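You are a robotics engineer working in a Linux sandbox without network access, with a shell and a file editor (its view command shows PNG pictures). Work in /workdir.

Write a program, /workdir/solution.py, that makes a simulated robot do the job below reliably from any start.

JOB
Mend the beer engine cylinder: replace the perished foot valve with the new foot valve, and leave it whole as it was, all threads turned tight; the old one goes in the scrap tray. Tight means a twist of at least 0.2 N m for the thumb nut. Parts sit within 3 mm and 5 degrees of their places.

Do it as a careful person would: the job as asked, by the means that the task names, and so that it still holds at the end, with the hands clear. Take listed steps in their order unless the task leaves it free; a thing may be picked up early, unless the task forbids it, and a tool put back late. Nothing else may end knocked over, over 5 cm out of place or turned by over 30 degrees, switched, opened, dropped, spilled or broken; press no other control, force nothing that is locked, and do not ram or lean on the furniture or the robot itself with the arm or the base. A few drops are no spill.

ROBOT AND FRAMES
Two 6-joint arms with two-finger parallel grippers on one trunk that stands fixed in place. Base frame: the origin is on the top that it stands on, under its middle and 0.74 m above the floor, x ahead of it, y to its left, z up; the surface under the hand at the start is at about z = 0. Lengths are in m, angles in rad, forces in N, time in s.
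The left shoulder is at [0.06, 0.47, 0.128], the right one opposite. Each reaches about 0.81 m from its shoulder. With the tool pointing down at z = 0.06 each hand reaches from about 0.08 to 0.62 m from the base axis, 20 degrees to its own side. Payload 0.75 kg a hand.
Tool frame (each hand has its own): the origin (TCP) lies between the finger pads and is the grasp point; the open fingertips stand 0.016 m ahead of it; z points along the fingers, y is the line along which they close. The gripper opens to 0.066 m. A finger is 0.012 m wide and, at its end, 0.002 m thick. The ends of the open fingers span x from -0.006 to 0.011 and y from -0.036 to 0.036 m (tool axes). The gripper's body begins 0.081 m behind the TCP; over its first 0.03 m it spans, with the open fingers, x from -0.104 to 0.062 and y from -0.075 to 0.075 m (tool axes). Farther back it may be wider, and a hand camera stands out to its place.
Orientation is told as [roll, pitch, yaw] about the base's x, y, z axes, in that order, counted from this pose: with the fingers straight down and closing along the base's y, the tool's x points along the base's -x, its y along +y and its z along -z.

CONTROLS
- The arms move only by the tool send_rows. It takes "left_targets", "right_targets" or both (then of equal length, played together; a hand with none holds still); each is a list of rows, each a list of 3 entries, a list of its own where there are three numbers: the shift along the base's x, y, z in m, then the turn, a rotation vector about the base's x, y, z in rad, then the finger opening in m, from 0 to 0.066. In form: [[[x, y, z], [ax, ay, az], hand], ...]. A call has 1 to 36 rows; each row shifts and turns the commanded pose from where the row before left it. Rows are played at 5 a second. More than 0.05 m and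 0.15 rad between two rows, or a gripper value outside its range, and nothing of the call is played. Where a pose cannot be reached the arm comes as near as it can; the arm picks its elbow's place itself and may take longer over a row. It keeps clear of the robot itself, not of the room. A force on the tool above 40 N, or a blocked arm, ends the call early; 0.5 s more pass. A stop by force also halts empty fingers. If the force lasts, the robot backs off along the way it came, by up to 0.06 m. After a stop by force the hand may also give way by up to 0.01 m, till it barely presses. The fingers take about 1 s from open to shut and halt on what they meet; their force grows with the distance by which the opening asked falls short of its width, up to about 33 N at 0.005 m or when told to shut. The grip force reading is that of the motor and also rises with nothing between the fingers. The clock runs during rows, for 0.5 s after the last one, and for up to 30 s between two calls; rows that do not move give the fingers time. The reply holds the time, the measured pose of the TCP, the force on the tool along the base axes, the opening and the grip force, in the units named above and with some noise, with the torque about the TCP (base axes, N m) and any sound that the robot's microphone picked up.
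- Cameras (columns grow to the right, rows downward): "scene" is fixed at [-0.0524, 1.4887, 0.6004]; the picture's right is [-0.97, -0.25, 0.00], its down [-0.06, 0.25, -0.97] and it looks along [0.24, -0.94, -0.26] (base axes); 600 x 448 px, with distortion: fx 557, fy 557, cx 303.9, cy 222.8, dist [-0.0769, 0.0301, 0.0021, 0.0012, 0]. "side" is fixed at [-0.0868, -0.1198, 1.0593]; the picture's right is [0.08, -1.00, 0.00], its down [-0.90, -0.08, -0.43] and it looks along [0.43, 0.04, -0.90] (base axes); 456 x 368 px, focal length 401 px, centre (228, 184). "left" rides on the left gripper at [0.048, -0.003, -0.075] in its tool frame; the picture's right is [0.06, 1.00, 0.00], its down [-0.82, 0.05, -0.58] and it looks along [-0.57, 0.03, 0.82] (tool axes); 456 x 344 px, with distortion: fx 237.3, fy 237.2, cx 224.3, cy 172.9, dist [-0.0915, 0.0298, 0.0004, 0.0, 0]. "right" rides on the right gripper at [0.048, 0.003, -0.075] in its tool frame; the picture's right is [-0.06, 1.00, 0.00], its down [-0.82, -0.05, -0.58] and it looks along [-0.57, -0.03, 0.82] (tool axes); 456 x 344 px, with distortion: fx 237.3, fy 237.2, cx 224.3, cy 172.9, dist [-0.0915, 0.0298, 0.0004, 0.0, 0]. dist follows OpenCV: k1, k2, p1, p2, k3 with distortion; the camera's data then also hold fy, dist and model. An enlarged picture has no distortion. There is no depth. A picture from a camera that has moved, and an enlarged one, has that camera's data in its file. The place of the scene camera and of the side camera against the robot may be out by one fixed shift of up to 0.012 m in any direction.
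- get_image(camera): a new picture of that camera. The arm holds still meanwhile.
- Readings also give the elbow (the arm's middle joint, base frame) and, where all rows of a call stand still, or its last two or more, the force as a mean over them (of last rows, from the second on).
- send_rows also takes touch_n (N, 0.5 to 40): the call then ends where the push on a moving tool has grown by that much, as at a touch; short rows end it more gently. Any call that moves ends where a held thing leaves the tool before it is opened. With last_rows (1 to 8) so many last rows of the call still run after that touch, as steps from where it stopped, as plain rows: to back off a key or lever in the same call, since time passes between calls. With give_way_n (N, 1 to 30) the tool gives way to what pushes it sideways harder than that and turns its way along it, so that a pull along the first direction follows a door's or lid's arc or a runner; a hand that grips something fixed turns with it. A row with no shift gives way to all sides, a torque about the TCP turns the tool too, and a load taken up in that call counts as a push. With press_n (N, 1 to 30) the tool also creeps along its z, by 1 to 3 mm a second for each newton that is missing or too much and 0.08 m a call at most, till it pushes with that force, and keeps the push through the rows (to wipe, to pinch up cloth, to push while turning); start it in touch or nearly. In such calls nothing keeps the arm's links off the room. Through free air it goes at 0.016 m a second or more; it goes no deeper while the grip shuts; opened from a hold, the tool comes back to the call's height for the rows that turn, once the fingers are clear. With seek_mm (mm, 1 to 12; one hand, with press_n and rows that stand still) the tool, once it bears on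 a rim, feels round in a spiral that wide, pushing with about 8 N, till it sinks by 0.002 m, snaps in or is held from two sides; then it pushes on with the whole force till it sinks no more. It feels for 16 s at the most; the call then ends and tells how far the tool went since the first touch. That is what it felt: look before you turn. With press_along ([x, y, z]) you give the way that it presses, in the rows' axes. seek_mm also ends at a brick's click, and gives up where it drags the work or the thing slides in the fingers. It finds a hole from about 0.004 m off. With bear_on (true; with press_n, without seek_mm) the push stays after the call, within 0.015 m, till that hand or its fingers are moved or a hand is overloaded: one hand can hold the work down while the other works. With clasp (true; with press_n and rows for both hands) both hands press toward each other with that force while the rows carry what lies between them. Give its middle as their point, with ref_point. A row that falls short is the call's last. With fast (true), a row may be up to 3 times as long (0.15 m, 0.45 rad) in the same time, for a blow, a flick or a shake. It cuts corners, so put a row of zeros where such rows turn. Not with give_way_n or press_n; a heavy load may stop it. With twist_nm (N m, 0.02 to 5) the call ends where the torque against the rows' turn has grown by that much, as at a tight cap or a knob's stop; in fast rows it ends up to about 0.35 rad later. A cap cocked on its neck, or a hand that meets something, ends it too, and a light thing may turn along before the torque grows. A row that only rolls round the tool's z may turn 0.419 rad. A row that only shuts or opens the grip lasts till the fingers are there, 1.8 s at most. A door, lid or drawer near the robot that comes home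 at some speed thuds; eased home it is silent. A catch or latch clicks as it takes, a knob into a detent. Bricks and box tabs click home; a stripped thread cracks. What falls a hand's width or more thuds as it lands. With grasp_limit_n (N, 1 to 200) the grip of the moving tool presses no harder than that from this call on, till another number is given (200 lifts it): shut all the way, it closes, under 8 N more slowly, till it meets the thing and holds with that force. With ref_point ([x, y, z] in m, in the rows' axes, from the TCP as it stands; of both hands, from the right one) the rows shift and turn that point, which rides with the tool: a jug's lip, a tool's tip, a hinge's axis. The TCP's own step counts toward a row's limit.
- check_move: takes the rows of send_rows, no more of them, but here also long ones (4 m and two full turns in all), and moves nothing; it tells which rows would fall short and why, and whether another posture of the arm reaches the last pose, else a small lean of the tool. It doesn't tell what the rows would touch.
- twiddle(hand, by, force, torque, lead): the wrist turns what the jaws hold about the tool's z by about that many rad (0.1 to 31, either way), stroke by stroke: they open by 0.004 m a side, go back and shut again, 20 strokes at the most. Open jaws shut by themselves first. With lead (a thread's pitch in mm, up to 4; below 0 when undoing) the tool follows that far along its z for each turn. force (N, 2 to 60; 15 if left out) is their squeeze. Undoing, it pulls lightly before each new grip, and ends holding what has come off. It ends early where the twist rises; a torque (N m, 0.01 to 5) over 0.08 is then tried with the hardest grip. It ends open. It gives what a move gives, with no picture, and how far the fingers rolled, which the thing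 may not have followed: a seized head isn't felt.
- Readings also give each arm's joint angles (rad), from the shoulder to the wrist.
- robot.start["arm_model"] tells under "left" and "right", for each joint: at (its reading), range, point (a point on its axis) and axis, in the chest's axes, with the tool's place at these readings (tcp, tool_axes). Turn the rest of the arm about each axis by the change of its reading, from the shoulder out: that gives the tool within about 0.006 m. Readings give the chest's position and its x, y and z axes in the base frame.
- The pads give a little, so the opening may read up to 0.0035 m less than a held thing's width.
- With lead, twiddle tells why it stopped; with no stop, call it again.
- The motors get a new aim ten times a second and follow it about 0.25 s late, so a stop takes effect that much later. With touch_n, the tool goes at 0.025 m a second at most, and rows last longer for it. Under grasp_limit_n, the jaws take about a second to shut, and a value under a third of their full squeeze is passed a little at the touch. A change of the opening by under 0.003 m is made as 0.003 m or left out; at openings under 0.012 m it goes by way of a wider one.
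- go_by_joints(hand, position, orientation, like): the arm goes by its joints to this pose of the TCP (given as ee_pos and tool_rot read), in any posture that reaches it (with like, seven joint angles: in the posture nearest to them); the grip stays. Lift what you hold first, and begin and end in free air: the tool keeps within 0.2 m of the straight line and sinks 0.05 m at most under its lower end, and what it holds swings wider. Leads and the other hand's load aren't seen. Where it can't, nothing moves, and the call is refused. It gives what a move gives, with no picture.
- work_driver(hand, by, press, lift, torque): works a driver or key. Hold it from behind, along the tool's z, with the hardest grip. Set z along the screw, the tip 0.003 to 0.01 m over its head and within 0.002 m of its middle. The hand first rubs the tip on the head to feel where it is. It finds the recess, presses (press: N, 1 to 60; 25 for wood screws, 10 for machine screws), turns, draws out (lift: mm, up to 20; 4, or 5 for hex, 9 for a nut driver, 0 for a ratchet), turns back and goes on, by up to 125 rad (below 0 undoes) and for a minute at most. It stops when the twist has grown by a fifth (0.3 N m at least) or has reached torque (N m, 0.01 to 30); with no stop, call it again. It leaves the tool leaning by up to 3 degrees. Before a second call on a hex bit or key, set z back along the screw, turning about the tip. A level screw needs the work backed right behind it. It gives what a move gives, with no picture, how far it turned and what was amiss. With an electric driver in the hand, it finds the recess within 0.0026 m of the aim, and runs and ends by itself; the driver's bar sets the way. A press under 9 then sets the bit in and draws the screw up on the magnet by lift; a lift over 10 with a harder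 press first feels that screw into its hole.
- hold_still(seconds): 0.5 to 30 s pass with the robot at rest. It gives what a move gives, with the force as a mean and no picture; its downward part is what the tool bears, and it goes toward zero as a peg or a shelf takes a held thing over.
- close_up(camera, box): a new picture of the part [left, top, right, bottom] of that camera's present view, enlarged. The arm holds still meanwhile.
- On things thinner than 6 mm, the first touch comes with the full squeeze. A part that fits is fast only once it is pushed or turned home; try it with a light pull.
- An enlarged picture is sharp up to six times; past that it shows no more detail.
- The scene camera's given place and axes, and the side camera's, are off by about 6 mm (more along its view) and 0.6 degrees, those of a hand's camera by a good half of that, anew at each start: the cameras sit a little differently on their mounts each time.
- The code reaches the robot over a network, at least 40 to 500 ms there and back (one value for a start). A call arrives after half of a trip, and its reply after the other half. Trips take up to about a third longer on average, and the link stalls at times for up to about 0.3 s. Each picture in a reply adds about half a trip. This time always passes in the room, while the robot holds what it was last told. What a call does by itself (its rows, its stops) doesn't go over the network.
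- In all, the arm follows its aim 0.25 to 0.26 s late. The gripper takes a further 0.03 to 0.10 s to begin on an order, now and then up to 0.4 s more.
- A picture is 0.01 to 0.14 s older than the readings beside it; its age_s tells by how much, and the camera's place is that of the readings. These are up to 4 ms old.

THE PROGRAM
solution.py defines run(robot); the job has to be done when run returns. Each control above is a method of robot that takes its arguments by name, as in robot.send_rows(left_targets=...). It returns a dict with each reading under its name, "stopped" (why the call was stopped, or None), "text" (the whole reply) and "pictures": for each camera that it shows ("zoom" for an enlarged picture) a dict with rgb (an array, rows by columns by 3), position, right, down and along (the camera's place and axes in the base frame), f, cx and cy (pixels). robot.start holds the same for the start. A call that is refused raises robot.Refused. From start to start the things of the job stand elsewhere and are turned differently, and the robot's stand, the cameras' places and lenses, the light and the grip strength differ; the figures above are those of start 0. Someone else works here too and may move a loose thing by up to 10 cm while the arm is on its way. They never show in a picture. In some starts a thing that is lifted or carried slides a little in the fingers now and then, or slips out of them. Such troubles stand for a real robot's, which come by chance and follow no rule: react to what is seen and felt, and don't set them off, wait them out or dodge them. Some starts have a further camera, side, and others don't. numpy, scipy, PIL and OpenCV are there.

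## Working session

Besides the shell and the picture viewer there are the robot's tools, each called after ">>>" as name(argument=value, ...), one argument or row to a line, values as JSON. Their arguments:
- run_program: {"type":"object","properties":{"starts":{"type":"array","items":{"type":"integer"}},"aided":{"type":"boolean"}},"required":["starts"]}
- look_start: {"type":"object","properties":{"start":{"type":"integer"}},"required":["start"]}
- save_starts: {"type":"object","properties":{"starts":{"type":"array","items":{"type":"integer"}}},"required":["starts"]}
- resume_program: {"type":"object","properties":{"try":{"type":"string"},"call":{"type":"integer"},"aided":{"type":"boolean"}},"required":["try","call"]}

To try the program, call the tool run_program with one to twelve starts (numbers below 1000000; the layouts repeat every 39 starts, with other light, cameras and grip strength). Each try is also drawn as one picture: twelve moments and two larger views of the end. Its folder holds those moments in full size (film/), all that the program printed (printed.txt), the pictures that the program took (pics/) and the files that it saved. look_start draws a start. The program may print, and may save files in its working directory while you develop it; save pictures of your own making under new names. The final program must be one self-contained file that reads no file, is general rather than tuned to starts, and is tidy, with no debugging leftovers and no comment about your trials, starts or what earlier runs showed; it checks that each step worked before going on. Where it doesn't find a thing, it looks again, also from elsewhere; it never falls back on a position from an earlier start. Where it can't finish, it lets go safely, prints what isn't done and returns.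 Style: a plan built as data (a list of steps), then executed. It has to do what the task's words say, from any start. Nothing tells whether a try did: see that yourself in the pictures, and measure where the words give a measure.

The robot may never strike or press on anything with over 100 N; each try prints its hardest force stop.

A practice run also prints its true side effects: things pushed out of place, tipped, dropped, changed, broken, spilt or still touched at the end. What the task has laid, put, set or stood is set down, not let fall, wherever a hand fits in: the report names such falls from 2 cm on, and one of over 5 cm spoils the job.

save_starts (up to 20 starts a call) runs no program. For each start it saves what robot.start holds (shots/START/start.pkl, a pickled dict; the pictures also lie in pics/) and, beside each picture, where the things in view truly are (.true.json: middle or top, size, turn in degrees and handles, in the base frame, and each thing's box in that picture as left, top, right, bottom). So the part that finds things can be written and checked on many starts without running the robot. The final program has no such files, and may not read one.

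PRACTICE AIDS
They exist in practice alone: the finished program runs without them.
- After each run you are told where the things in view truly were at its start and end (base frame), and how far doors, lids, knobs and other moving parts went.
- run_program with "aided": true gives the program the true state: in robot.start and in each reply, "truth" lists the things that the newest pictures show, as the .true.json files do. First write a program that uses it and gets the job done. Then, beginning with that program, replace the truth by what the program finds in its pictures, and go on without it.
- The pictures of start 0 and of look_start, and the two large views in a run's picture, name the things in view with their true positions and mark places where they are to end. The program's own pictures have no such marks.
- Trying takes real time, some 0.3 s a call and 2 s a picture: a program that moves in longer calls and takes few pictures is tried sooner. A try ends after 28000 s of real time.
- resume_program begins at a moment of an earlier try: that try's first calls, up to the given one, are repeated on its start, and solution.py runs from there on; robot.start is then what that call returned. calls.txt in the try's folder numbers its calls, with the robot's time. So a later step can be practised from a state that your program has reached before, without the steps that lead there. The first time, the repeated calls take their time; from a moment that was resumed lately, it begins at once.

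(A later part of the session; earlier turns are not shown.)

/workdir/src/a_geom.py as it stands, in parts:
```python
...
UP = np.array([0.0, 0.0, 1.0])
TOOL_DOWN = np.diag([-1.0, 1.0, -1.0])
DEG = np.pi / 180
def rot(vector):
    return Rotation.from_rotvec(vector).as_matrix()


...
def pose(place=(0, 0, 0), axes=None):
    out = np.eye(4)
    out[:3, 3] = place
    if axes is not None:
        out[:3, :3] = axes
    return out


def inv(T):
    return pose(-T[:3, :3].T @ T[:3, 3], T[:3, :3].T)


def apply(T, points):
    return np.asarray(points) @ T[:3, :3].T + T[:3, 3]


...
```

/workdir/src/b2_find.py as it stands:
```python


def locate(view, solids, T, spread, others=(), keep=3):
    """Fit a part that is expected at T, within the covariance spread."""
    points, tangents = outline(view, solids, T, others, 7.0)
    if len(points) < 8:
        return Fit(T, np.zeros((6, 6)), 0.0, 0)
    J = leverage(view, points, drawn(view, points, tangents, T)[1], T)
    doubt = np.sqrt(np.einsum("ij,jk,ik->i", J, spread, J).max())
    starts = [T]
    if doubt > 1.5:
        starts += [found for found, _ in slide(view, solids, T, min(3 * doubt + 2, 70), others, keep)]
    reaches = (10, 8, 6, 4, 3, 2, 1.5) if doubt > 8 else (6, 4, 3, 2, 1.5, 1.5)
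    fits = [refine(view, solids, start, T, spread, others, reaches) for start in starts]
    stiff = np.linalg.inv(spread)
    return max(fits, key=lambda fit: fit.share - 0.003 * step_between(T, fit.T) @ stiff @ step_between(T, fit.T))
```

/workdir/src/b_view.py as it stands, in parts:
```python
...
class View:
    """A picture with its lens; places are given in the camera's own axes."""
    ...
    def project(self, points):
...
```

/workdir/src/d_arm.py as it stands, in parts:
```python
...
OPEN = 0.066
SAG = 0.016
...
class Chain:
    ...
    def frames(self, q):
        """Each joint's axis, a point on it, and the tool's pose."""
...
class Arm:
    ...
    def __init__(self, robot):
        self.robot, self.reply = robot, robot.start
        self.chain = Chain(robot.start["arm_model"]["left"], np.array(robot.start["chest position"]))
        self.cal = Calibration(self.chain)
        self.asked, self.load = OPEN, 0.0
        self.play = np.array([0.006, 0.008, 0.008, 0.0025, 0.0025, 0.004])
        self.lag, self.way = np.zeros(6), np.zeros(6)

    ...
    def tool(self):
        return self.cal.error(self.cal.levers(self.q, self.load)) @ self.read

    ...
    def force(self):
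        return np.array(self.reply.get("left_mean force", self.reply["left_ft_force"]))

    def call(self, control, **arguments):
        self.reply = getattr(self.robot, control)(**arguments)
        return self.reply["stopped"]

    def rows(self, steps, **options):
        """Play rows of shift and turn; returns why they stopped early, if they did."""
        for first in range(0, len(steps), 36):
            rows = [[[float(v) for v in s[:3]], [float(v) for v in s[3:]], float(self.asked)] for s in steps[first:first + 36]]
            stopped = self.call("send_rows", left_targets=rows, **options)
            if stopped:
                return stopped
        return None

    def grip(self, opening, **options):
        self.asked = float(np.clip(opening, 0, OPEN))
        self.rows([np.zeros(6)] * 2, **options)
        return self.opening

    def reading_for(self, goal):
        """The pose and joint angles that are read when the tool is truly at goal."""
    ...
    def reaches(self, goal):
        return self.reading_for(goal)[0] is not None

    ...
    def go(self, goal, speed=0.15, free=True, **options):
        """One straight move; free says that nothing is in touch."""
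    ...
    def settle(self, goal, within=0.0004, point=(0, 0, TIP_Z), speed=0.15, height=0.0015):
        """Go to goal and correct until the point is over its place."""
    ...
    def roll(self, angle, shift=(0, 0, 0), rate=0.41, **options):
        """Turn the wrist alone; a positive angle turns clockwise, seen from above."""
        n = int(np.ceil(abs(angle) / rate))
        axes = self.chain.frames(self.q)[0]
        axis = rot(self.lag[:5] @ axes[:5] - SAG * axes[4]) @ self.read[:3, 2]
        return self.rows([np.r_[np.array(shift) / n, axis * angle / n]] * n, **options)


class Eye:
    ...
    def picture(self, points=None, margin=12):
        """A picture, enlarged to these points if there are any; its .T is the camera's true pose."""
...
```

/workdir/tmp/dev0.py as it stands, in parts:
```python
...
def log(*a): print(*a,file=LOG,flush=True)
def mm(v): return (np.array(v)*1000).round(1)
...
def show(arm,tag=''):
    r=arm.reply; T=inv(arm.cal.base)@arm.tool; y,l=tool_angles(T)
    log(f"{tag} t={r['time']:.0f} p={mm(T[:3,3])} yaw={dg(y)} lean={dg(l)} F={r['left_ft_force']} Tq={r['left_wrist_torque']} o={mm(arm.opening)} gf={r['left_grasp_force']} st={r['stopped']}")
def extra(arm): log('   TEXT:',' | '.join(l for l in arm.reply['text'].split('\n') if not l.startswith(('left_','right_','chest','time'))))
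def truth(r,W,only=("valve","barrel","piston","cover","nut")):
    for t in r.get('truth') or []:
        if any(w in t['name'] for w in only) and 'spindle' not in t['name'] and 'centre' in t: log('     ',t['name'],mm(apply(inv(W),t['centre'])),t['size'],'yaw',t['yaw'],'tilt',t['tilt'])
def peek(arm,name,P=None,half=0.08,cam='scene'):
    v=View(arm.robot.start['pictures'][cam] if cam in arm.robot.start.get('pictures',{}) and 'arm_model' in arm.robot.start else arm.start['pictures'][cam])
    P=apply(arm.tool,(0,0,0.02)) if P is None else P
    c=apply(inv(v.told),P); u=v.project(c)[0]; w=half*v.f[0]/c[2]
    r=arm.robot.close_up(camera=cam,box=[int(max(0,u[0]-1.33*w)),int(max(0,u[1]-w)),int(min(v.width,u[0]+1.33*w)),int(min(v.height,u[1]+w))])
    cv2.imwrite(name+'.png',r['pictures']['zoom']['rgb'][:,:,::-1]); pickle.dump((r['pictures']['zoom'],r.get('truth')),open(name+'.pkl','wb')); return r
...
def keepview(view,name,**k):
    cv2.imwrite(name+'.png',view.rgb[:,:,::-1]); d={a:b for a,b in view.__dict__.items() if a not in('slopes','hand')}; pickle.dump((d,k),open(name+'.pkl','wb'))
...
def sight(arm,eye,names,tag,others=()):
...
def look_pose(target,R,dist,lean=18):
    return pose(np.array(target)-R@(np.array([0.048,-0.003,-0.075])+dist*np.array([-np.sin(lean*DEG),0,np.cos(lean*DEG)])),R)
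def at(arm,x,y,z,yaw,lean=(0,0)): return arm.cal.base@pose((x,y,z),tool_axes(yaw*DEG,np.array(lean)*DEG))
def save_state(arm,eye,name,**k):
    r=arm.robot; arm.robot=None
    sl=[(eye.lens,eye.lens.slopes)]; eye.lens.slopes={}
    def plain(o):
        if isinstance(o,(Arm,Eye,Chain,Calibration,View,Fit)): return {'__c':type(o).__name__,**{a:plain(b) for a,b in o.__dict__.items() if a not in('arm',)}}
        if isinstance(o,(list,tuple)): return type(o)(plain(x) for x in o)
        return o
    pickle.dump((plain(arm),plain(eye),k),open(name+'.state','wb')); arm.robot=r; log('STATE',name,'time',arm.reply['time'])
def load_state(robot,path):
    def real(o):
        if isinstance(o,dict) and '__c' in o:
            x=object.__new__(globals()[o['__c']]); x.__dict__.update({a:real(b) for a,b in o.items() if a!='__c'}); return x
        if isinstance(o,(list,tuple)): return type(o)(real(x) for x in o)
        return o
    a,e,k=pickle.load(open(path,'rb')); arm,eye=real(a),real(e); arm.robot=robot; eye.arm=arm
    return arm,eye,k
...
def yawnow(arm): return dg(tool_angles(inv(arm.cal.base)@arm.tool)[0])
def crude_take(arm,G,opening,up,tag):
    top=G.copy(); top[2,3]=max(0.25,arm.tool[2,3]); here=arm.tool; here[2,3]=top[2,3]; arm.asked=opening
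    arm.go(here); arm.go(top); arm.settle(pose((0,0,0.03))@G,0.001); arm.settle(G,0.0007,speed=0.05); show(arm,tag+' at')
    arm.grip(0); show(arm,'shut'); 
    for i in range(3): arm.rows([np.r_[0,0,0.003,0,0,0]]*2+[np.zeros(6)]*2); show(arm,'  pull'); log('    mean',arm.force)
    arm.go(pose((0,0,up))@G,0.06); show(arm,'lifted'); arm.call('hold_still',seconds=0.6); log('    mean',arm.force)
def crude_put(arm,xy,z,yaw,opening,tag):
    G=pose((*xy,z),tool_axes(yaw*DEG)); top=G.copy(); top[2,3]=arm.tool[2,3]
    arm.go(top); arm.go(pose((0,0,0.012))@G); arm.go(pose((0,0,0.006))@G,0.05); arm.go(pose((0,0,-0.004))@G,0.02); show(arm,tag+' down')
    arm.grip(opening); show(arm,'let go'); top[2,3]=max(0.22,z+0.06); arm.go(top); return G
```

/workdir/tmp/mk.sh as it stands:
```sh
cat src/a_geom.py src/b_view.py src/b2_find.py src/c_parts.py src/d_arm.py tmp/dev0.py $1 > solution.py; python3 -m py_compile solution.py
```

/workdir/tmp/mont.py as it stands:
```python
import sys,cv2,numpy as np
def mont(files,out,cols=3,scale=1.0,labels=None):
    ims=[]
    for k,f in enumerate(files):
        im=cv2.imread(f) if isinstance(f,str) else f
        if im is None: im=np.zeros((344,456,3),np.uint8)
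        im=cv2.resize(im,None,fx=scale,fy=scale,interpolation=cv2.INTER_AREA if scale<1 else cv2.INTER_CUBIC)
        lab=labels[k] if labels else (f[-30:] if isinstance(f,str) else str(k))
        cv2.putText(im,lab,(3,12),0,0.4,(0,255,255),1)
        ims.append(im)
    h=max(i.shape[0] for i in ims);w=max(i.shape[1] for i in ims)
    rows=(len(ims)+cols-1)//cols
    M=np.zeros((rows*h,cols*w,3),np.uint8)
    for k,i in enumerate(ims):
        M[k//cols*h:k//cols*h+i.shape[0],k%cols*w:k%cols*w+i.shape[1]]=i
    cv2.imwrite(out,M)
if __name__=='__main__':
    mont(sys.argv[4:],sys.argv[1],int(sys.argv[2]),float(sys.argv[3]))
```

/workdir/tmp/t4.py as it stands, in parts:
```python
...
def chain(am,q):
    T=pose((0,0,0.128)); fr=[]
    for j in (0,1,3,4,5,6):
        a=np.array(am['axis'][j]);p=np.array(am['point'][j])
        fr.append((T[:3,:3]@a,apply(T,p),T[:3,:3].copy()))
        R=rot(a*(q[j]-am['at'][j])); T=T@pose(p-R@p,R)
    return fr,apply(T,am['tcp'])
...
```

```bash
cd /workdir && grep -n "32[345]\.[0-9] s" runs/012_start3/calls.txt; tail -2 runs/012_start3/calls.txt; python3 - <<'EOF'
s=open('src/d_arm.py').read()
s=s.replace("""        axes = self.chain.frames(self.q)[0]
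        axis = rot(self.lag[:5] @ axes[:5] - SAG * axes[4]) @ self.read[:3, 2]
        return self.rows([np.r_[np.array(shift) / n, axis * angle / n]] * n, **options)
""","""        return self.rows([np.r_[np.array(shift) / n, self.aim * angle / n]] * n, **options)

    def take_aim(self, goal):
        \"\"\"Go to goal by an absolute order, after which the commanded way of the tool's z is known.\"\"\"
        read, q = self.reading_for(goal)
        self.call("go_by_joints", hand="left", position=read[:3, 3].tolist(), like=np.insert(q, 2, 0.0).tolist(),
                  orientation=Rotation.from_matrix(read[:3, :3] @ TOOL_DOWN).as_euler("xyz").tolist())
        self.aim = read[:3, 2]
""")
s=s.replace("""            if stopped:
                return stopped
        return None
""","""            if stopped:
                axes = self.chain.frames(self.q)[0]
                self.aim = rot(-SAG * axes[4]) @ self.read[:3, 2]
                return stopped
            for step in steps[first:first + 36]:
                self.aim = rot(step[3:]) @ self.aim
        return None
""")
s=s.replace("self.asked, self.load = OPEN, 0.0","self.asked, self.load, self.aim = OPEN, 0.0, -UP")
open('src/d_arm.py','w').write(s)
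EOF
cat > tmp/e9.py <<'EOF'
def run(robot):
    arm,eye,_=load_state(robot,'/workdir/runs/012_start3/C.state'); arm.aim=-UP
    arm.go(pose((0,0,0.04))@arm.tool); arm.grip(0.034)
    arm.go(at(arm,0,0.05,0.25,-90)); arm.take_aim(at(arm,0,0.05,0.24,-90)); show(arm,'aimed'); extra(arm); log(arm.aim,arm.read[:3,2],arm.q)
    for a in (1.5,-3,3): arm.roll(a); log(arm.q)
    arm.roll(arm.q[5]+2.8)
    arm.settle(at(arm,0,0.05,0.191,yawnow(arm)),0.001,speed=0.05,height=0.002); show(arm,'at')
    arm.grip(0.0); arm.roll(-5.6,(0,0,0.008)); show(arm,'turned')
    arm.go(pose((0,0,0.05))@arm.tool,0.05); show(arm,'lifted'); keepview(eye.picture(),'h_nut',mount=eye.mount)
    assert arm.opening>0.02
    crude_put(arm,(0.40,0.27),0.191-0.171+0.002,-45,0.04,'nut1')
    save_state(arm,eye,'C')
    crude_take(arm,at(arm,0,0,0.172,-90),OPEN,0.085,'cover'); keepview(eye.picture(),'h_cover',mount=eye.mount); truth(peek(arm,'p1',half=0.06),arm.W,('cover','piston'))
    assert arm.opening>0.05
    crude_put(arm,(0.19,0.03),0.172-0.149,-90,OPEN,'cover')
    save_state(arm,eye,'D')
    crude_take(arm,at(arm,0,0,0.208,-90),0.03,0.135,'piston'); keepview(eye.picture(),'h_piston',mount=eye.mount); truth(peek(arm,'p2',apply(arm.tool,(0,0,0.13)),half=0.04),arm.W,('barrel','piston'))
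    assert arm.opening>0.005
    crude_put(arm,(0.13,0.2),0.208-0.06,-90,0.04,'piston')
    save_state(arm,eye,'E')
    crude_take(arm,at(arm,0,0,0.152,-90),OPEN,0.155,'barrel'); keepview(eye.picture(),'h_barrel',mount=eye.mount); truth(peek(arm,'p3',apply(arm.cal.base,(0,0,0.05)),half=0.04),arm.W)
    assert arm.opening>0.05
    crude_put(arm,(0.3,0.42),0.152-0.04,-45,OPEN,'barrel')
    save_state(arm,eye,'F')
EOF
python3 - <<'EOF'
s=open('/workdir/tmp/dev0.py').read()
s=s.replace("""    for i in range(3): arm.rows([np.r_[0,0,0.003,0,0,0]]*2+[np.zeros(6)]*2); show(arm,'  pull'); log('    mean',arm.force)
""","""    for i in range(3): arm.rows([np.r_[0,0,0.003,0,0,0]]*2+[np.zeros(6)]*2); log('    pull',mm(arm.tool[2,3]),arm.force.round(1))
""")
s=s.replace("""F={r['left_ft_force']} Tq={r['left_wrist_torque']} o={mm(arm.opening)} gf={r['left_grasp_force']} st={r['stopped']}")""","""F={r['left_ft_force']} o={mm(arm.opening)} {r['stopped'] or ''}")""")
open('/workdir/tmp/dev0.py','w').write(s)
EOF
sh tmp/mk.sh tmp/e9.py
```

```text
244:244 324.0 s send_rows
245:245 324.1 s close_up
246:246 325.1 s send_rows
307 400.3 s send_rows
308 402.7 s send_rows
```

>>> resume_program(
  try="runs/012_start3",
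  call=244,
  aided=true,
)

```text
start 3: the program ran to its end; ended at 440 s after 88 calls; force stops 0; side effects: none; picture: runs/013_start3/film.png
truly, at the start (base frame, m): foot valve middle [0.226, 0.297, 0.017], turned 22.0 degrees; steel barrel middle [0.295, 0.186, 0.097], turned -84.0 degrees; piston middle [0.295, 0.186, 0.136], turned -84.0 degrees; top cover middle [0.295, 0.186, 0.165], turned -84.0 degrees; thumb nut middle [0.29, 0.236, 0.172], turned -84.0 degrees; thumb nut middle [0.3, 0.136, 0.172], turned -84.0 degrees; scrap tray top [0.375, 0.03, 0.004], turned -129.0 degrees; tasting glass middle [0.342, -0.619, 0.035], turned 96.0 degrees; tasting glass middle [0.43, -0.609, 0.035], turned 96.0 degrees; tasting glass middle [0.517, -0.6, 0.035], turned 96.0 degrees; coil spring middle [0.355, -0.21, 0.037], turned 96.0 degrees; valve spindle middle [0.413, -0.204, 0.043], turned 96.0 degrees; red miniature middle [0.525, -0.684, 0.053], turned -84.0 degrees; leaflet middle [0.591, 0.177, 0.133], turned -87.0 degrees; sealing ring middle [0.349, -0.152, 0.033], turned 96.0 degrees
truly, at the end (base frame, m): foot valve middle [0.226, 0.297, 0.017], turned 22.0 degrees; valve cage middle [0.294, 0.187, 0.047], turned -84.0 degrees; steel barrel middle [0.297, 0.429, 0.058], turned -44.0 degrees; piston middle [0.132, 0.206, 0.076], turned -89.0 degrees; top cover middle [0.195, 0.038, 0.016], turned -89.0 degrees; thumb nut middle [0.401, 0.282, 0.007], turned -81.0 degrees; thumb nut middle [0.443, 0.231, 0.007], turned -155.0 degrees; perished foot valve middle [0.295, 0.186, 0.035], turned -84.0 degrees; scrap tray top [0.375, 0.03, 0.004], turned -129.0 degrees; tasting glass middle [0.342, -0.619, 0.035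], turned 96.0 degrees; tasting glass middle [0.43, -0.609, 0.035], turned 96.0 degrees; tasting glass middle [0.517, -0.6, 0.035], turned 96.0 degrees; coil spring middle [0.355, -0.21, 0.037], turned 96.0 degrees; leaflet middle [0.591, 0.177, 0.133], turned -87.0 degrees; valve spindle middle [0.413, -0.204, 0.043], turned 96.0 degrees; red miniature middle [0.525, -0.684, 0.053], turned -84.0 degrees
```

```bash
cd /workdir; cut -c1-170 runs/013_start3/log.txt
```

```text
aimed t=329 p=[  0.8  50.8 238.1] yaw=-89.6 lean=[0.3 0.3] F=[1.9, 0.3, 1.5] o=33.7 
   TEXT: 
[ 0.0441  0.0638 -0.997 ] [ 0.0386  0.0686 -0.9969] [ 0.815 -0.08   1.641 -0.077  1.606 -0.693]
[ 0.815 -0.079  1.648 -0.077  1.6   -2.185]
[ 0.815 -0.079  1.648 -0.075  1.602  0.789]
[ 0.815 -0.079  1.648 -0.079  1.602 -2.183]
at t=338 p=[  0.2  49.9 192.1] yaw=149.8 lean=[-0.1 -0.2] F=[0.6, 0.1, 1.0] o=33.7 
turned t=343 p=[ -0.1  50.6 196.2] yaw=109.9 lean=[ 0.3 -0. ] F=[0.7, 0.2, -3.2] o=24.2 
lifted t=344 p=[  0.   48.7 247.5] yaw=110.7 lean=[0.1 0.2] F=[-0.7, 0.8, -2.0] o=24.2 
nut1 down t=354 p=[115.2  84.7  21.3] yaw=-49.7 lean=[ 0.1 -0. ] F=[-3.4, 3.0, 9.4] o=24.2 
let go t=355 p=[115.2  83.7  18.2] yaw=-49.6 lean=[-0.  0.] F=[0.0, 1.6, 1.0] o=40.3 
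STATE C time 357.3
cover at t=368 p=[  0.2   0.2 173.4] yaw=-89.8 lean=[0.  0.2] F=[0.2, 0.3, -1.4] o=66.0 
shut t=370 p=[  0.3  -1.6 173.4] yaw=-89.9 lean=[-0.5  0.1] F=[0.3, -2.0, 0.1] o=57.6 
    pull 175.5 [ 0.3 -0.8 -3.1]
    pull 181.1 [ 0.1 -0.6 -3.3]
    pull 187.2 [-0.1 -0.4 -3.2]
lifted t=376 p=[  2.7  -0.2 260.2] yaw=-90.0 lean=[-0.1 -0.3] F=[-0.3, 1.5, -3.3] o=57.6 
    mean [-0.66  1.27 -3.51]
      piston [  0.  -0. 136.] [0.049, 0.049, 0.152] yaw -84.0 tilt 0
      top cover [  3.2   1.7 252. ] [0.126, 0.058, 0.032] yaw -84.0 tilt 0
cover down t=384 p=[-115.5 -137.1   24.4] yaw=-95.1 lean=[-0.2 -0. ] F=[-0.5, 1.9, 8.1] o=57.6 
let go t=385 p=[-115.4 -136.7   19.7] yaw=-95.2 lean=[-0.2  0. ] F=[-1.2, 0.9, 1.0] o=66.0 
STATE D time 386.9
piston at t=396 p=[  0.4   0.2 208. ] yaw=-89.8 lean=[ 0.4 -0. ] F=[-1.6, 1.0, -0.8] o=29.9 
shut t=398 p=[  0.3  -0.2 208.1] yaw=-89.8 lean=[0.3 0. ] F=[-2.0, 1.5, 0.1] o=9.0 
    pull 213.1 [-2.4  2.2 -3.1]
    pull 218.2 [-2.3  1.9 -2.8]
    pull 224.4 [-1.6  1.9 -2.9]
lifted t=404 p=[  0.8   0.4 351.5] yaw=-90.2 lean=[-1.  -0.8] F=[-2.0, 2.4, -4.3] o=9.0 
    mean [-2.63  2.67 -4.41]
      steel barrel [ 0. -0. 98.] [0.056, 0.056, 0.115] yaw -84.0 tilt 0
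      piston [  1.9  -1.2 280. ] [0.049, 0.049, 0.152] yaw -84.0 tilt 1
piston down t=412 p=[-159.8   37.1  147.7] yaw=-95.3 lean=[-0.2 -0.2] F=[-0.9, 1.9, 12.7] o=9.0 
let go t=413 p=[-159.5   37.2  144.2] yaw=-95.0 lean=[-0.3 -0.1] F=[-0.4, -0.8, 0.6] o=40.0 
STATE E time 414.4
barrel at t=420 p=[  0.2  -0.2 151.7] yaw=-89.6 lean=[-0.2 -0. ] F=[-0.1, -1.0, 0.4] o=66.0 
shut t=422 p=[  0.4   0.1 151.1] yaw=-89.8 lean=[-0.1 -0.1] F=[-0.3, 0.2, 2.3] o=55.7 
    pull 151.5 [ 0.2  0.6 -2.5]
    pull 155.4 [-0.7  1.4 -5.4]
    pull 159.9 [-0.8  0.6 -5.6]
lifted t=429 p=[  1.8  -5.  318.7] yaw=-90.3 lean=[-1.4 -0.5] F=[-2.4, 3.8, -7.0] o=55.7 
    mean [-2.58  3.43 -7.15]
      foot valve [-57.  117.6  17. ] [0.028, 0.028, 0.034] yaw 22.0 tilt 0
      valve cage [-0.9  1.1 47. ] [0.056, 0.056, 0.026] yaw -84.0 tilt 0
      steel barrel [  2.4  -6.3 266. ] [0.056, 0.056, 0.115] yaw -84.0 tilt 2
      piston [-160.    36.9   76. ] [0.049, 0.049, 0.152] yaw -89.0 tilt 0
      top cover [-114.9 -136.7   16. ] [0.126, 0.058, 0.032] yaw -89.0 tilt 0
      thumb nut [115.5  84.4   7. ] [0.026, 0.026, 0.014] yaw -81.0 tilt 0
      thumb nut [151.9  29.3   7. ] [0.026, 0.026, 0.014] yaw -155.0 tilt 0
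      perished foot valve [ 0. -0. 35.] [0.028, 0.028, 0.034] yaw -84.0 tilt 0
barrel down t=437 p=[ 28.9 241.1 111.5] yaw=-49.9 lean=[-0.2 -0.1] F=[-3.7, -1.1, 8.1] o=55.7 
let go t=438 p=[ 30.  240.7 109.7] yaw=-50.2 lean=[-0.1 -0.4] F=[0.8, -0.4, 0.9] o=65.8 
STATE F time 439.9
```

```bash
cd /workdir && d=runs/013_start3; python3 tmp/mont.py tmp/m.png 4 1 $d/h_nut.png $d/h_cover.png $d/h_piston.png $d/h_barrel.png $d/p1.png $d/p2.png $d/p3.png; tail -1 $d/calls.txt
```

```text
332 439.9 s send_rows
```

View /workdir/tmp/m.png

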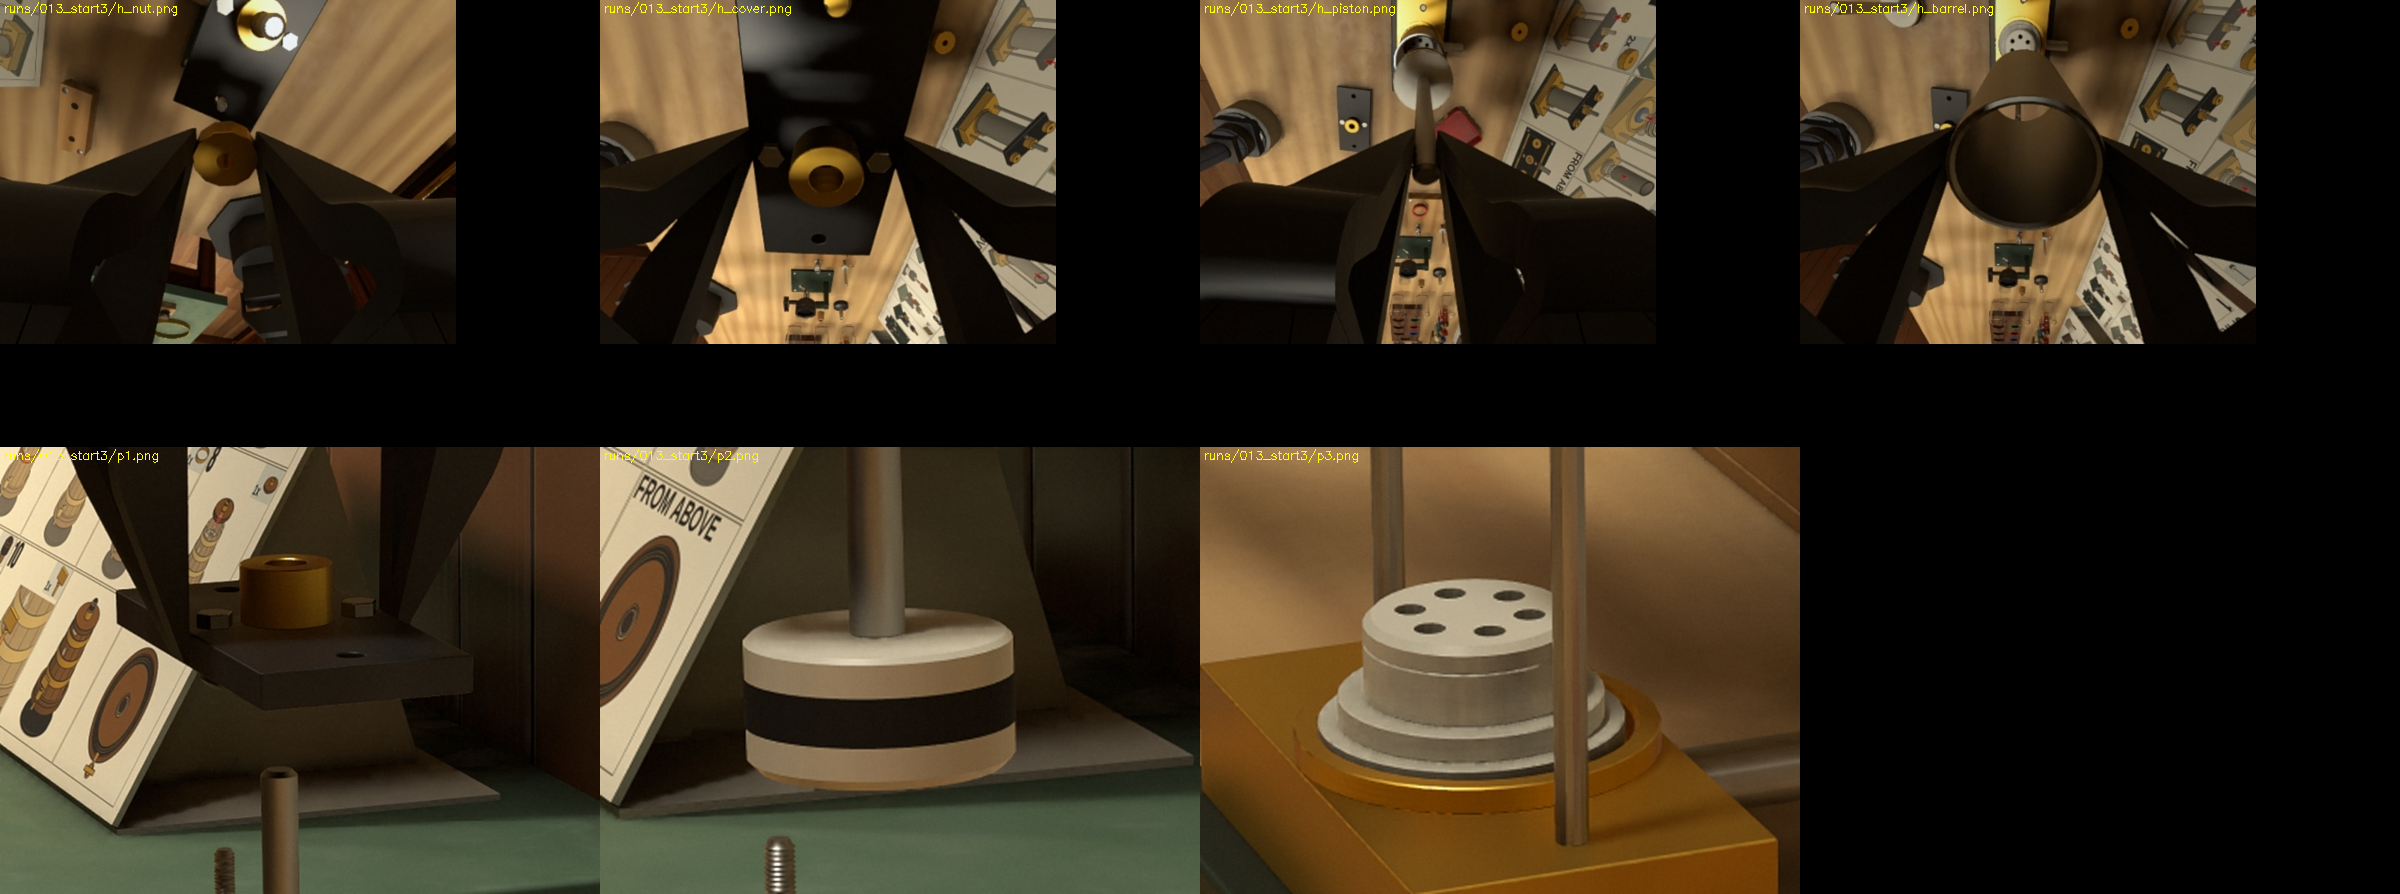

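```bash
cd /workdir && cat tmp/dims.py tmp/vis.py; cat >> tmp/dev0.py <<'EOF'
def shoot(arm,eye,c,half,yaw,pitch,d,tag,hz=None):
    hz=half if hz is None else hz
    G=look_pose(c,rot(UP*yaw*DEG)@rot((0,pitch*DEG,0))@TOOL_DOWN,d)
    if not arm.reaches(G): log('no reach',tag); return
    h=max(0.27,G[2,3]); a=arm.tool; a[2,3]=max(a[2,3],h); b=G.copy(); b[2,3]=h
    arm.go(a); arm.go(b); arm.go(G)
    v=eye.picture(np.array(c)+np.array([(x*half,y*half,z*hz) for x in(-1,1) for y in(-1,1) for z in (-1,1)]),3); keepview(v,tag,base=arm.cal.base,c=c)
EOF
cat > tmp/e10.py <<'EOF'
def run(robot):
    arm,eye,_=load_state(robot,'/workdir/runs/013_start3/F.state'); B=arm.cal.base
    arm.go(at(arm,0,0.1,0.28,-50)); arm.go(at(arm,0,0,0.28,-45)); arm.grip(0.054)
    arm.settle(at(arm,0,0,0.21,-45),0.001); sight(arm,eye,[],'c0')
    keepview(eye.picture(apply(B,[(x,y,z) for x in(-.035,.035) for y in (-.035,.035) for z in (.034,.06)]),3),'cage0',base=B)
    for z in (0.16,0.12,0.09): arm.settle(at(arm,0,0,z,-45),0.001,speed=0.06); show(arm)
    keepview(eye.picture(apply(B,[(x,y,z) for x in(-.035,.035) for y in (-.035,.035) for z in (.034,.06)]),3),'cage1',base=B)
    arm.settle(at(arm,0,0,0.064,-45),0.0007,speed=0.05); show(arm); peek(arm,'p0',apply(B,(0,0,0.12)),0.09); peek(arm,'p0s',apply(B,(0,0,0.15)),0.09,'side')
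    arm.grip(0); show(arm); arm.go(at(arm,0,0,0.10,-45),0.04); keepview(eye.picture(),'h_cage',mount=eye.mount); peek(arm,'p1',apply(B,(0,0,0.06)),0.04)
    arm.go(at(arm,0,0,0.25,-45),0.06); show(arm)
    crude_put(arm,(0.40,0.14),0.064-0.034+0.003,-45,0.055,'cage'); save_state(arm,eye,'G')
    arm.go(at(arm,0.1,0,0.28,-45)); arm.go(at(arm,0,0,0.28,-45)); arm.grip(0.03)
    arm.settle(at(arm,0,0,0.21,-45),0.001); arm.settle(at(arm,0,0,0.09,-45),0.001,speed=0.06)
    keepview(eye.picture(apply(B,[(x,y,z) for x in(-.035,.035) for y in (-.035,.035) for z in (.034,.05)]),3),'old1',base=B); peek(arm,'p2',apply(B,(0,0,0.045)),0.03)
    arm.settle(at(arm,0,0,0.058,-45),0.0007,speed=0.05); arm.grip(0); show(arm); arm.go(at(arm,0,0,0.10,-45),0.04); show(arm)
    keepview(eye.picture(),'h_old',mount=eye.mount); peek(arm,'p3',apply(B,(0,0,0.055)),0.035)
    keepview(eye.picture(apply(B,[(x,y,z) for x in(-.035,.035) for y in (-.035,.035) for z in (.034,.09)]),3),'old2',base=B)
    arm.go(at(arm,0,0,0.25,-45),0.06); show(arm)
    crude_put(arm,(0.372,0.024),0.058-0.018+0.004+0.003,-45,0.04,'old'); save_state(arm,eye,'H')
    arm.grip(OPEN); t={}
    for x in peek(arm,'p4',half=0.3)['truth']:
        if 'centre' in x: t.setdefault(x['name'],x['centre'])
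    log(t)
    shoot(arm,eye,apply(B,(0,0,0.034)),0.04,-45,0,0.30,'hole0',0.01)
    shoot(arm,eye,apply(B,(0,0,0.09)),0.06,-20,-15,0.30,'rods0',0.09)
    shoot(arm,eye,apply(B,(0,0.05,0.172)),0.01,-45,-10,0.16,'rodtop')
    shoot(arm,eye,(0.226,0.297,0.017),0.018,-20,-15,0.22,'new0')
    shoot(arm,eye,(0.401,0.282,0.007),0.015,-45,-20,0.16,'nut0')
    shoot(arm,eye,(0.40,0.147,0.013),0.03,30,-10,0.2,'cage2',0.015)
    shoot(arm,eye,(0.297,0.429,0.058),0.03,-10,-10,0.25,'barrel0',0.06)
    shoot(arm,eye,(0.132,0.206,0.076),0.027,-60,-10,0.28,'piston0',0.076)
    shoot(arm,eye,(0.195,0.038,0.016),0.06,-90,0,0.22,'cover0',0.016)
    a=arm.tool; a[2,3]=0.28; arm.go(a); save_state(arm,eye,'I')
EOF
sh tmp/mk.sh tmp/e10.py
```

```text
def score(v,M,T,others=()):
    P,t=outline(v,M,T,others,3.0)
    if len(P)==0: return 0,0
    px,n=drawn(v,P,t,T); s=v.contrast(px[:,None],n[:,None],0.8)[:,0]
    return (s/(s+0.1)).sum(),len(P)
def tune(model,d,data,keys,span=0.004,n=17,base=0.2):
    for k in keys:
        vals=d[k]+np.linspace(-span,span,n); sc=[]
        for val in vals:
            M=model({**d,k:val}); r=np.array([score(v,M,T,o) for v,T,o in data]).sum(0); sc.append(r[0]-base*r[1])
        d[k]=round(float(vals[np.argmax(sc)]),5)
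    return d
import pickle,sys,glob
sys.path.insert(0,'/workdir/tmp')
from mont import mont
def overlay(view,items,others=(),scale=2):
    im=cv2.resize(np.ascontiguousarray(view.rgb[:,:,::-1]),None,fx=scale,fy=scale,interpolation=cv2.INTER_CUBIC)
    for k,(solids,T) in enumerate(items):
        P,t=outline(view,solids,T,list(others)+[it for j,it in enumerate(items) if j!=k])
        for u in view.project(apply(T,P)):
            cv2.circle(im,tuple(((u+0.5)*scale-0.5).round().astype(int)),1,[(0,255,0),(255,0,255),(255,255,0),(0,0,255)][k%4],-1)
    return im
np.set_printoptions(precision=4,suppress=True,linewidth=170)
```

>>> resume_program(
  try="runs/013_start3",
  call=332,
  aided=true,
)

```text
start 3: the program crashed; ended at 462 s after 24 calls; force stops 1, the hardest at 58 N; side effects: none; picture: runs/014_start3/film.png
truly, at the start (base frame, m): foot valve middle [0.226, 0.297, 0.017], turned 22.0 degrees; steel barrel middle [0.295, 0.186, 0.097], turned -84.0 degrees; piston middle [0.295, 0.186, 0.136], turned -84.0 degrees; top cover middle [0.295, 0.186, 0.165], turned -84.0 degrees; thumb nut middle [0.29, 0.236, 0.172], turned -84.0 degrees; thumb nut middle [0.3, 0.136, 0.172], turned -84.0 degrees; scrap tray top [0.375, 0.03, 0.004], turned -129.0 degrees; tasting glass middle [0.342, -0.619, 0.035], turned 96.0 degrees; tasting glass middle [0.43, -0.609, 0.035], turned 96.0 degrees; tasting glass middle [0.517, -0.6, 0.035], turned 96.0 degrees; coil spring middle [0.355, -0.21, 0.037], turned 96.0 degrees; valve spindle middle [0.413, -0.204, 0.043], turned 96.0 degrees; red miniature middle [0.525, -0.684, 0.053], turned -84.0 degrees; leaflet middle [0.591, 0.177, 0.133], turned -87.0 degrees; sealing ring middle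 [0.349, -0.152, 0.033], turned 96.0 degrees
truly, at the end (base frame, m): foot valve middle [0.226, 0.297, 0.017], turned 22.0 degrees; valve cage middle [0.294, 0.187, 0.047], turned -84.0 degrees; steel barrel middle [0.297, 0.429, 0.058], turned -44.0 degrees; piston middle [0.132, 0.206, 0.076], turned -89.0 degrees; top cover middle [0.195, 0.038, 0.016], turned -89.0 degrees; thumb nut middle [0.401, 0.282, 0.007], turned -81.0 degrees; thumb nut middle [0.443, 0.231, 0.007], turned -155.0 degrees; perished foot valve middle [0.295, 0.186, 0.035], turned -84.0 degrees; scrap tray top [0.375, 0.03, 0.004], turned -129.0 degrees; scrap tray middle [0.375, 0.03, 0.013], turned -129.0 degrees; leaflet middle [0.591, 0.177, 0.133], turned -87.0 degrees; tasting glass middle [0.342, -0.619, 0.035], turned 96.0 degrees; sealing ring middle [0.349, -0.152, 0.033], turned 96.0 degrees; tasting glass middle [0.43, -0.609, 0.035], turned 96.0 degrees; measure badge middle [0.407, -0.148, 0.022], turned -84.0 degrees; tasting glass middle [0.517, -0.6, 0.035], turned 96.0 degrees
Traceback (most recent call last):
  File "solution.py", line 809, in run
    arm.settle(at(arm,0,0,0.064,-45),0.0007,speed=0.05); show(arm); peek(arm,'p0',apply(B,(0,0,0.12)),0.09); peek(arm,'p0s',apply(B,(0,0,0.15)),0.09,'side')
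    ~~~~~~~~~~^^^^^^^^^^^^^^^^^^^^^^^^^^^^^^^^^^^^^^^^^
  File "solution.py", line 645, in settle
    raise Trouble("the arm met something: " + stopped)
<run_path>.Trouble: the arm met something: stopped in row 2 (left hand): the force on the tool passed its limit at 58 N (the readings are from after the stop); the commanded pose is now the measured one
```

```bash
cd /workdir; d=runs/014_start3; cut -c1-170 $d/log.txt; python3 tmp/mont.py tmp/m.png 4 1 $d/p0.png $d/p0s.png $d/p1.png $d/p2.png $d/p3.png $d/{cage0,cage1,h_cage,old1,h_old,old2,hole0}.png
```

```text
c0 sight share 0.78 423 tool surprise [-0.3 -0.1  0. ] [ 0.   0.2 -0. ]
 t=452 p=[ -0.3   0.1 159.2] yaw=-45.0 lean=[-0.2  0.4] F=[0.8, 0.8, -0.2] o=53.7 
 t=454 p=[ -0.6   0.  119.2] yaw=-44.8 lean=[0.1 0. ] F=[-0.2, 0.7, -0.4] o=53.7 
 t=460 p=[-0.1  0.1 92.8] yaw=-44.8 lean=[-0.  0.] F=[-0.7, 0.8, -1.5] o=53.7 [ WARN:0@0.007] global loadsave.cpp:275 findDecoder imread_('runs/014_start3/p0.png'): can't open/read file: check file path/integrity
[ WARN:0@0.009] global loadsave.cpp:275 findDecoder imread_('runs/014_start3/p0s.png'): can't open/read file: check file path/integrity
[ WARN:0@0.009] global loadsave.cpp:275 findDecoder imread_('runs/014_start3/p1.png'): can't open/read file: check file path/integrity
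[ WARN:0@0.010] global loadsave.cpp:275 findDecoder imread_('runs/014_start3/p2.png'): can't open/read file: check file path/integrity
[ WARN:0@0.010] global loadsave.cpp:275 findDecoder imread_('runs/014_start3/p3.png'): can't open/read file: check file path/integrity
[ WARN:0@0.018] global loadsave.cpp:275 findDecoder imread_('runs/014_start3/h_cage.png'): can't open/read file: check file path/integrity
[ WARN:0@0.018] global loadsave.cpp:275 findDecoder imread_('runs/014_start3/old1.png'): can't open/read file: check file path/integrity
[ WARN:0@0.018] global loadsave.cpp:275 findDecoder imread_('runs/014_start3/h_old.png'): can't open/read file: check file path/integrity
[ WARN:0@0.019] global loadsave.cpp:275 findDecoder imread_('runs/014_start3/old2.png'): can't open/read file: check file path/integrity
[ WARN:0@0.019] global loadsave.cpp:275 findDecoder imread_('runs/014_start3/hole0.png'): can't open/read file: check file path/integrity
```

View /workdir/tmp/m.png

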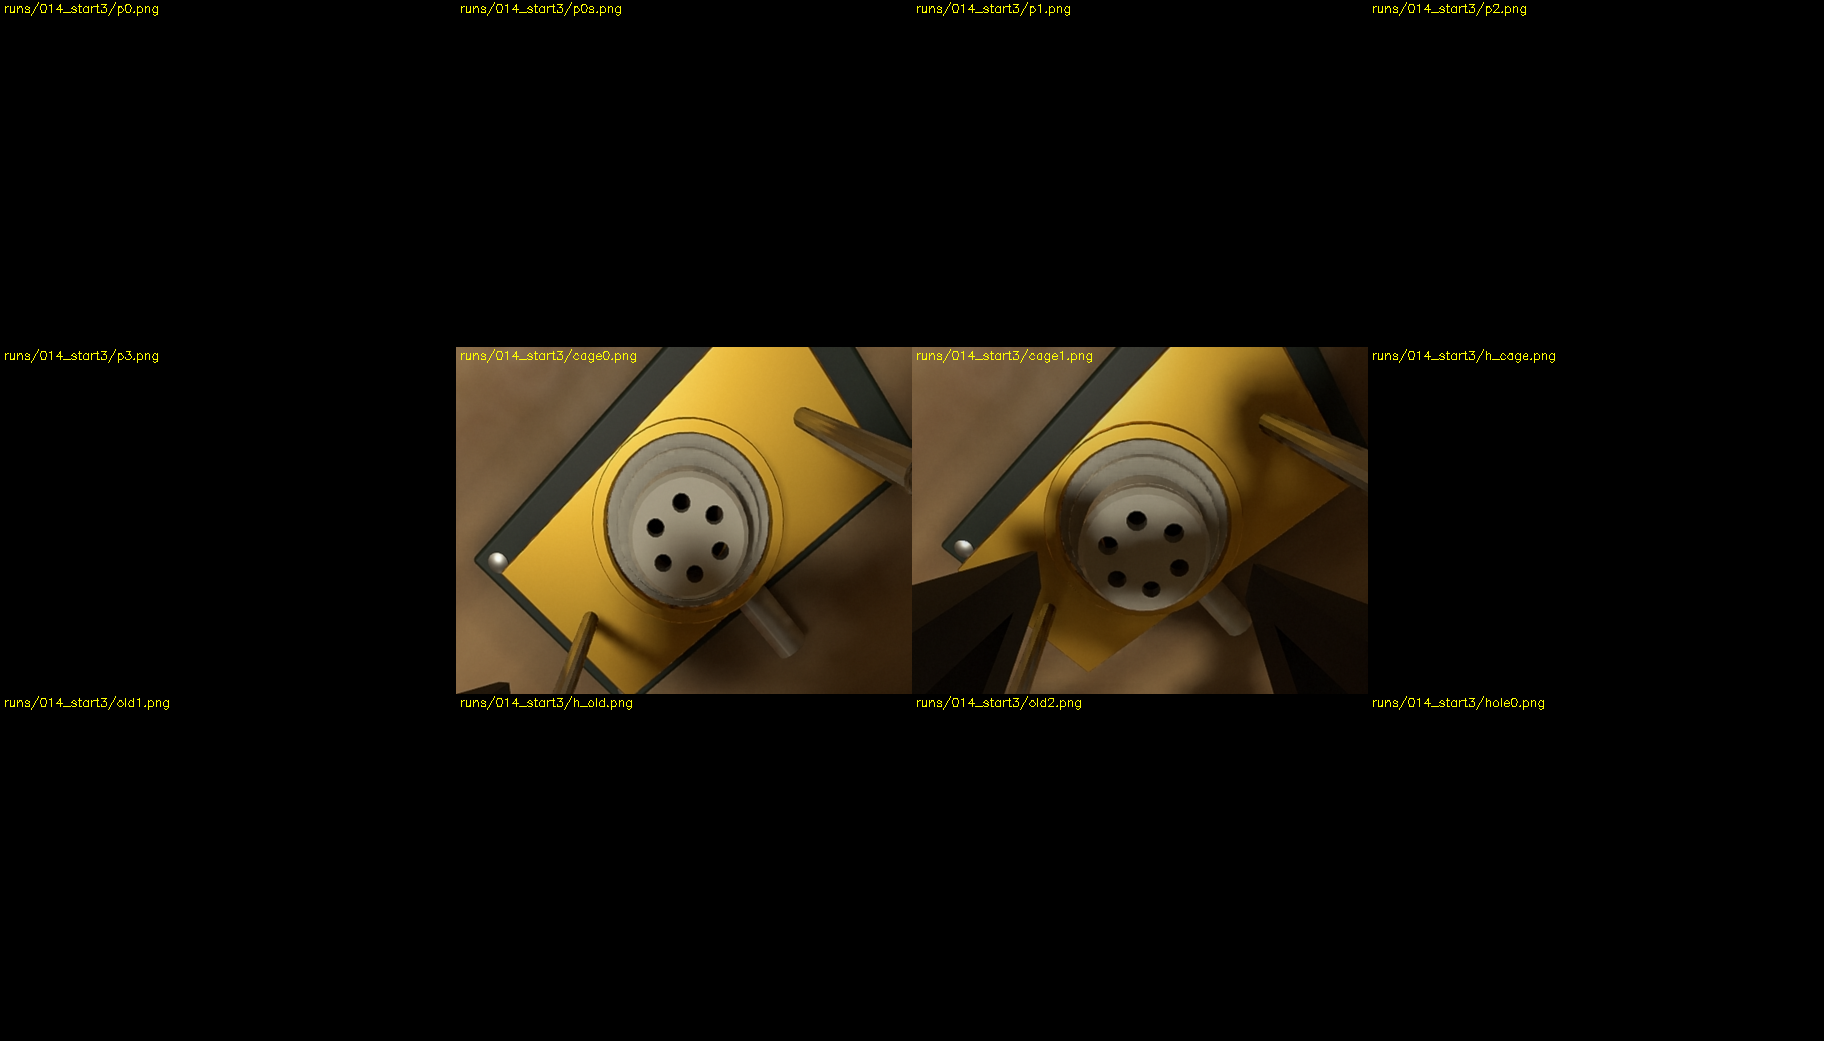

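```bash
cd /workdir && ls runs/014_start3/film; tail -4 runs/014_start3/calls.txt; cat > tmp/e11.py <<'EOF'
def run(robot):
    arm,eye,_=load_state(robot,'/workdir/runs/013_start3/F.state'); B=arm.cal.base; arm.reply=robot.start; arm.asked=0.054
    show(arm); log(robot.start['text'][-300:])
    peek(arm,'p0',apply(B,(0,0,0.16)),0.08); peek(arm,'p0s',apply(B,(0,0,0.17)),0.08,'side')
    log(arm.tool, arm.reply['right_ee_pos'])
    # right hand as a camera
    for k,(p,o) in enumerate([((0.33,-0.12,0.21),(0,0,0))]):
        R=rot((82*DEG+0*DEG,0,0))@rot(UP*90*DEG)@TOOL_DOWN
        R=rot((110*DEG,0,0))@rot(UP*90*DEG)@TOOL_DOWN
        try: robot.go_by_joints(hand='right',position=list(p),orientation=Rotation.from_matrix(R@TOOL_DOWN).as_euler('xyz').tolist())
        except Exception as e: log(e)
        pic=robot.get_image(camera='right')['pictures']['right']; cv2.imwrite('r0.png',pic['rgb'][:,:,::-1])
        v=View(pic); c=apply(inv(v.told),apply(B,(0,0,0.17))); u=v.project(c)[0]; w=0.1*v.f[0]/c[2]
        r=robot.close_up(camera='right',box=[int(max(0,u[0]-1.33*w)),int(max(0,u[1]-w)),int(min(v.width,u[0]+1.33*w)),int(min(v.height,u[1]+w))])
        cv2.imwrite('r1.png',r['pictures']['zoom']['rgb'][:,:,::-1])
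EOF
sh tmp/mk.sh tmp/e11.py
```

```text
00_322s.png
01_339s.png
02_339s.png
03_357s.png
04_376s.png
05_376s.png
06_396s.png
07_396s.png
08_418s.png
09_442s.png
10_442s.png
11_462s.png
353 459.8 s send_rows
354 459.9 s close_up
355 461.1 s send_rows
356 462.1 s send_rows
```

>>> resume_program(
  try="runs/014_start3",
  call=356,
)

```text
start 3: the program crashed; ended at 463 s after 5 calls; force stops 1, the hardest at 58 N; side effects: none; picture: runs/015_start3/film.png
truly, at the start (base frame, m): foot valve middle [0.226, 0.297, 0.017], turned 22.0 degrees; steel barrel middle [0.295, 0.186, 0.097], turned -84.0 degrees; piston middle [0.295, 0.186, 0.136], turned -84.0 degrees; top cover middle [0.295, 0.186, 0.165], turned -84.0 degrees; thumb nut middle [0.29, 0.236, 0.172], turned -84.0 degrees; thumb nut middle [0.3, 0.136, 0.172], turned -84.0 degrees; scrap tray top [0.375, 0.03, 0.004], turned -129.0 degrees; tasting glass middle [0.342, -0.619, 0.035], turned 96.0 degrees; tasting glass middle [0.43, -0.609, 0.035], turned 96.0 degrees; tasting glass middle [0.517, -0.6, 0.035], turned 96.0 degrees; coil spring middle [0.355, -0.21, 0.037], turned 96.0 degrees; valve spindle middle [0.413, -0.204, 0.043], turned 96.0 degrees; red miniature middle [0.525, -0.684, 0.053], turned -84.0 degrees; leaflet middle [0.591, 0.177, 0.133], turned -87.0 degrees; sealing ring middle [0.349, -0.152, 0.033], turned 96.0 degrees
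truly, at the end (base frame, m): foot valve middle [0.226, 0.297, 0.017], turned 22.0 degrees; valve cage middle [0.294, 0.187, 0.047], turned -84.0 degrees; steel barrel middle [0.297, 0.429, 0.058], turned -44.0 degrees; piston middle [0.132, 0.206, 0.076], turned -89.0 degrees; top cover middle [0.195, 0.038, 0.016], turned -89.0 degrees; thumb nut middle [0.401, 0.282, 0.007], turned -81.0 degrees; thumb nut middle [0.443, 0.231, 0.007], turned -155.0 degrees; scrap tray top [0.375, 0.03, 0.004], turned -129.0 degrees; scrap tray middle [0.375, 0.03, 0.013], turned -129.0 degrees; leaflet middle [0.591, 0.177, 0.133], turned -87.0 degrees; tasting glass middle [0.342, -0.619, 0.035], turned 96.0 degrees; sealing ring middle [0.349, -0.152, 0.033], turned 96.0 degrees; tasting glass middle [0.43, -0.609, 0.035], turned 96.0 degrees; measure badge middle [0.407, -0.148, 0.022], turned -84.0 degrees; tasting glass middle [0.517, -0.6, 0.035], turned 96.0 degrees; coil spring middle [0.355, -0.21, 0.037], turned 96.0 degrees
Traceback (most recent call last):
  File "solution.py", line 815, in run
    r=robot.close_up(camera='right',box=[int(max(0,u[0]-1.33*w)),int(max(0,u[1]-w)),int(min(v.width,u[0]+1.33*w)),int(min(v.height,u[1]+w))])
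Refused: 851 is not a number from 0 to 456
```

```bash
cd /workdir; d=runs/015_start3; cut -c1-170 $d/log.txt; python3 tmp/mont.py tmp/m.png 2 1.3 $d/p0.png $d/p0s.png $d/r0.png $d/r1.png
```

```text
 t=462 p=[ 2.5 -4.2 81.8] yaw=-45.2 lean=[-2.3 -1. ] F=[-0.3, 1.7, -0.5] o=53.7 stopped in row 2 (left hand): the force on the tool passed its limit at 58 N (the readings
tion: [-0.0001, -0.0001, 0.1281]
chest axes: [[1.0, -0.0001, 0.0], [0.0001, 1.0, 0.0], [0.0, 0.0, 1.0]]
stops so far: 1, the hardest at 58 N
stopped in row 2 (left hand): the force on the tool passed its limit at 58 N (the readings are from after the stop); the commanded pose is now the measured one
[[-0.7663  0.6421  0.0216  0.2965]
 [ 0.6412  0.7664 -0.0376  0.1732]
 [-0.0407 -0.015  -0.9991  0.0818]
 [ 0.      0.      0.      1.    ]] [0.3002, -0.4716, 0.3239]
it found no way there; nothing moved[ WARN:0@0.026] global loadsave.cpp:275 findDecoder imread_('runs/015_start3/r1.png'): can't open/read file: check file path/integrity
```

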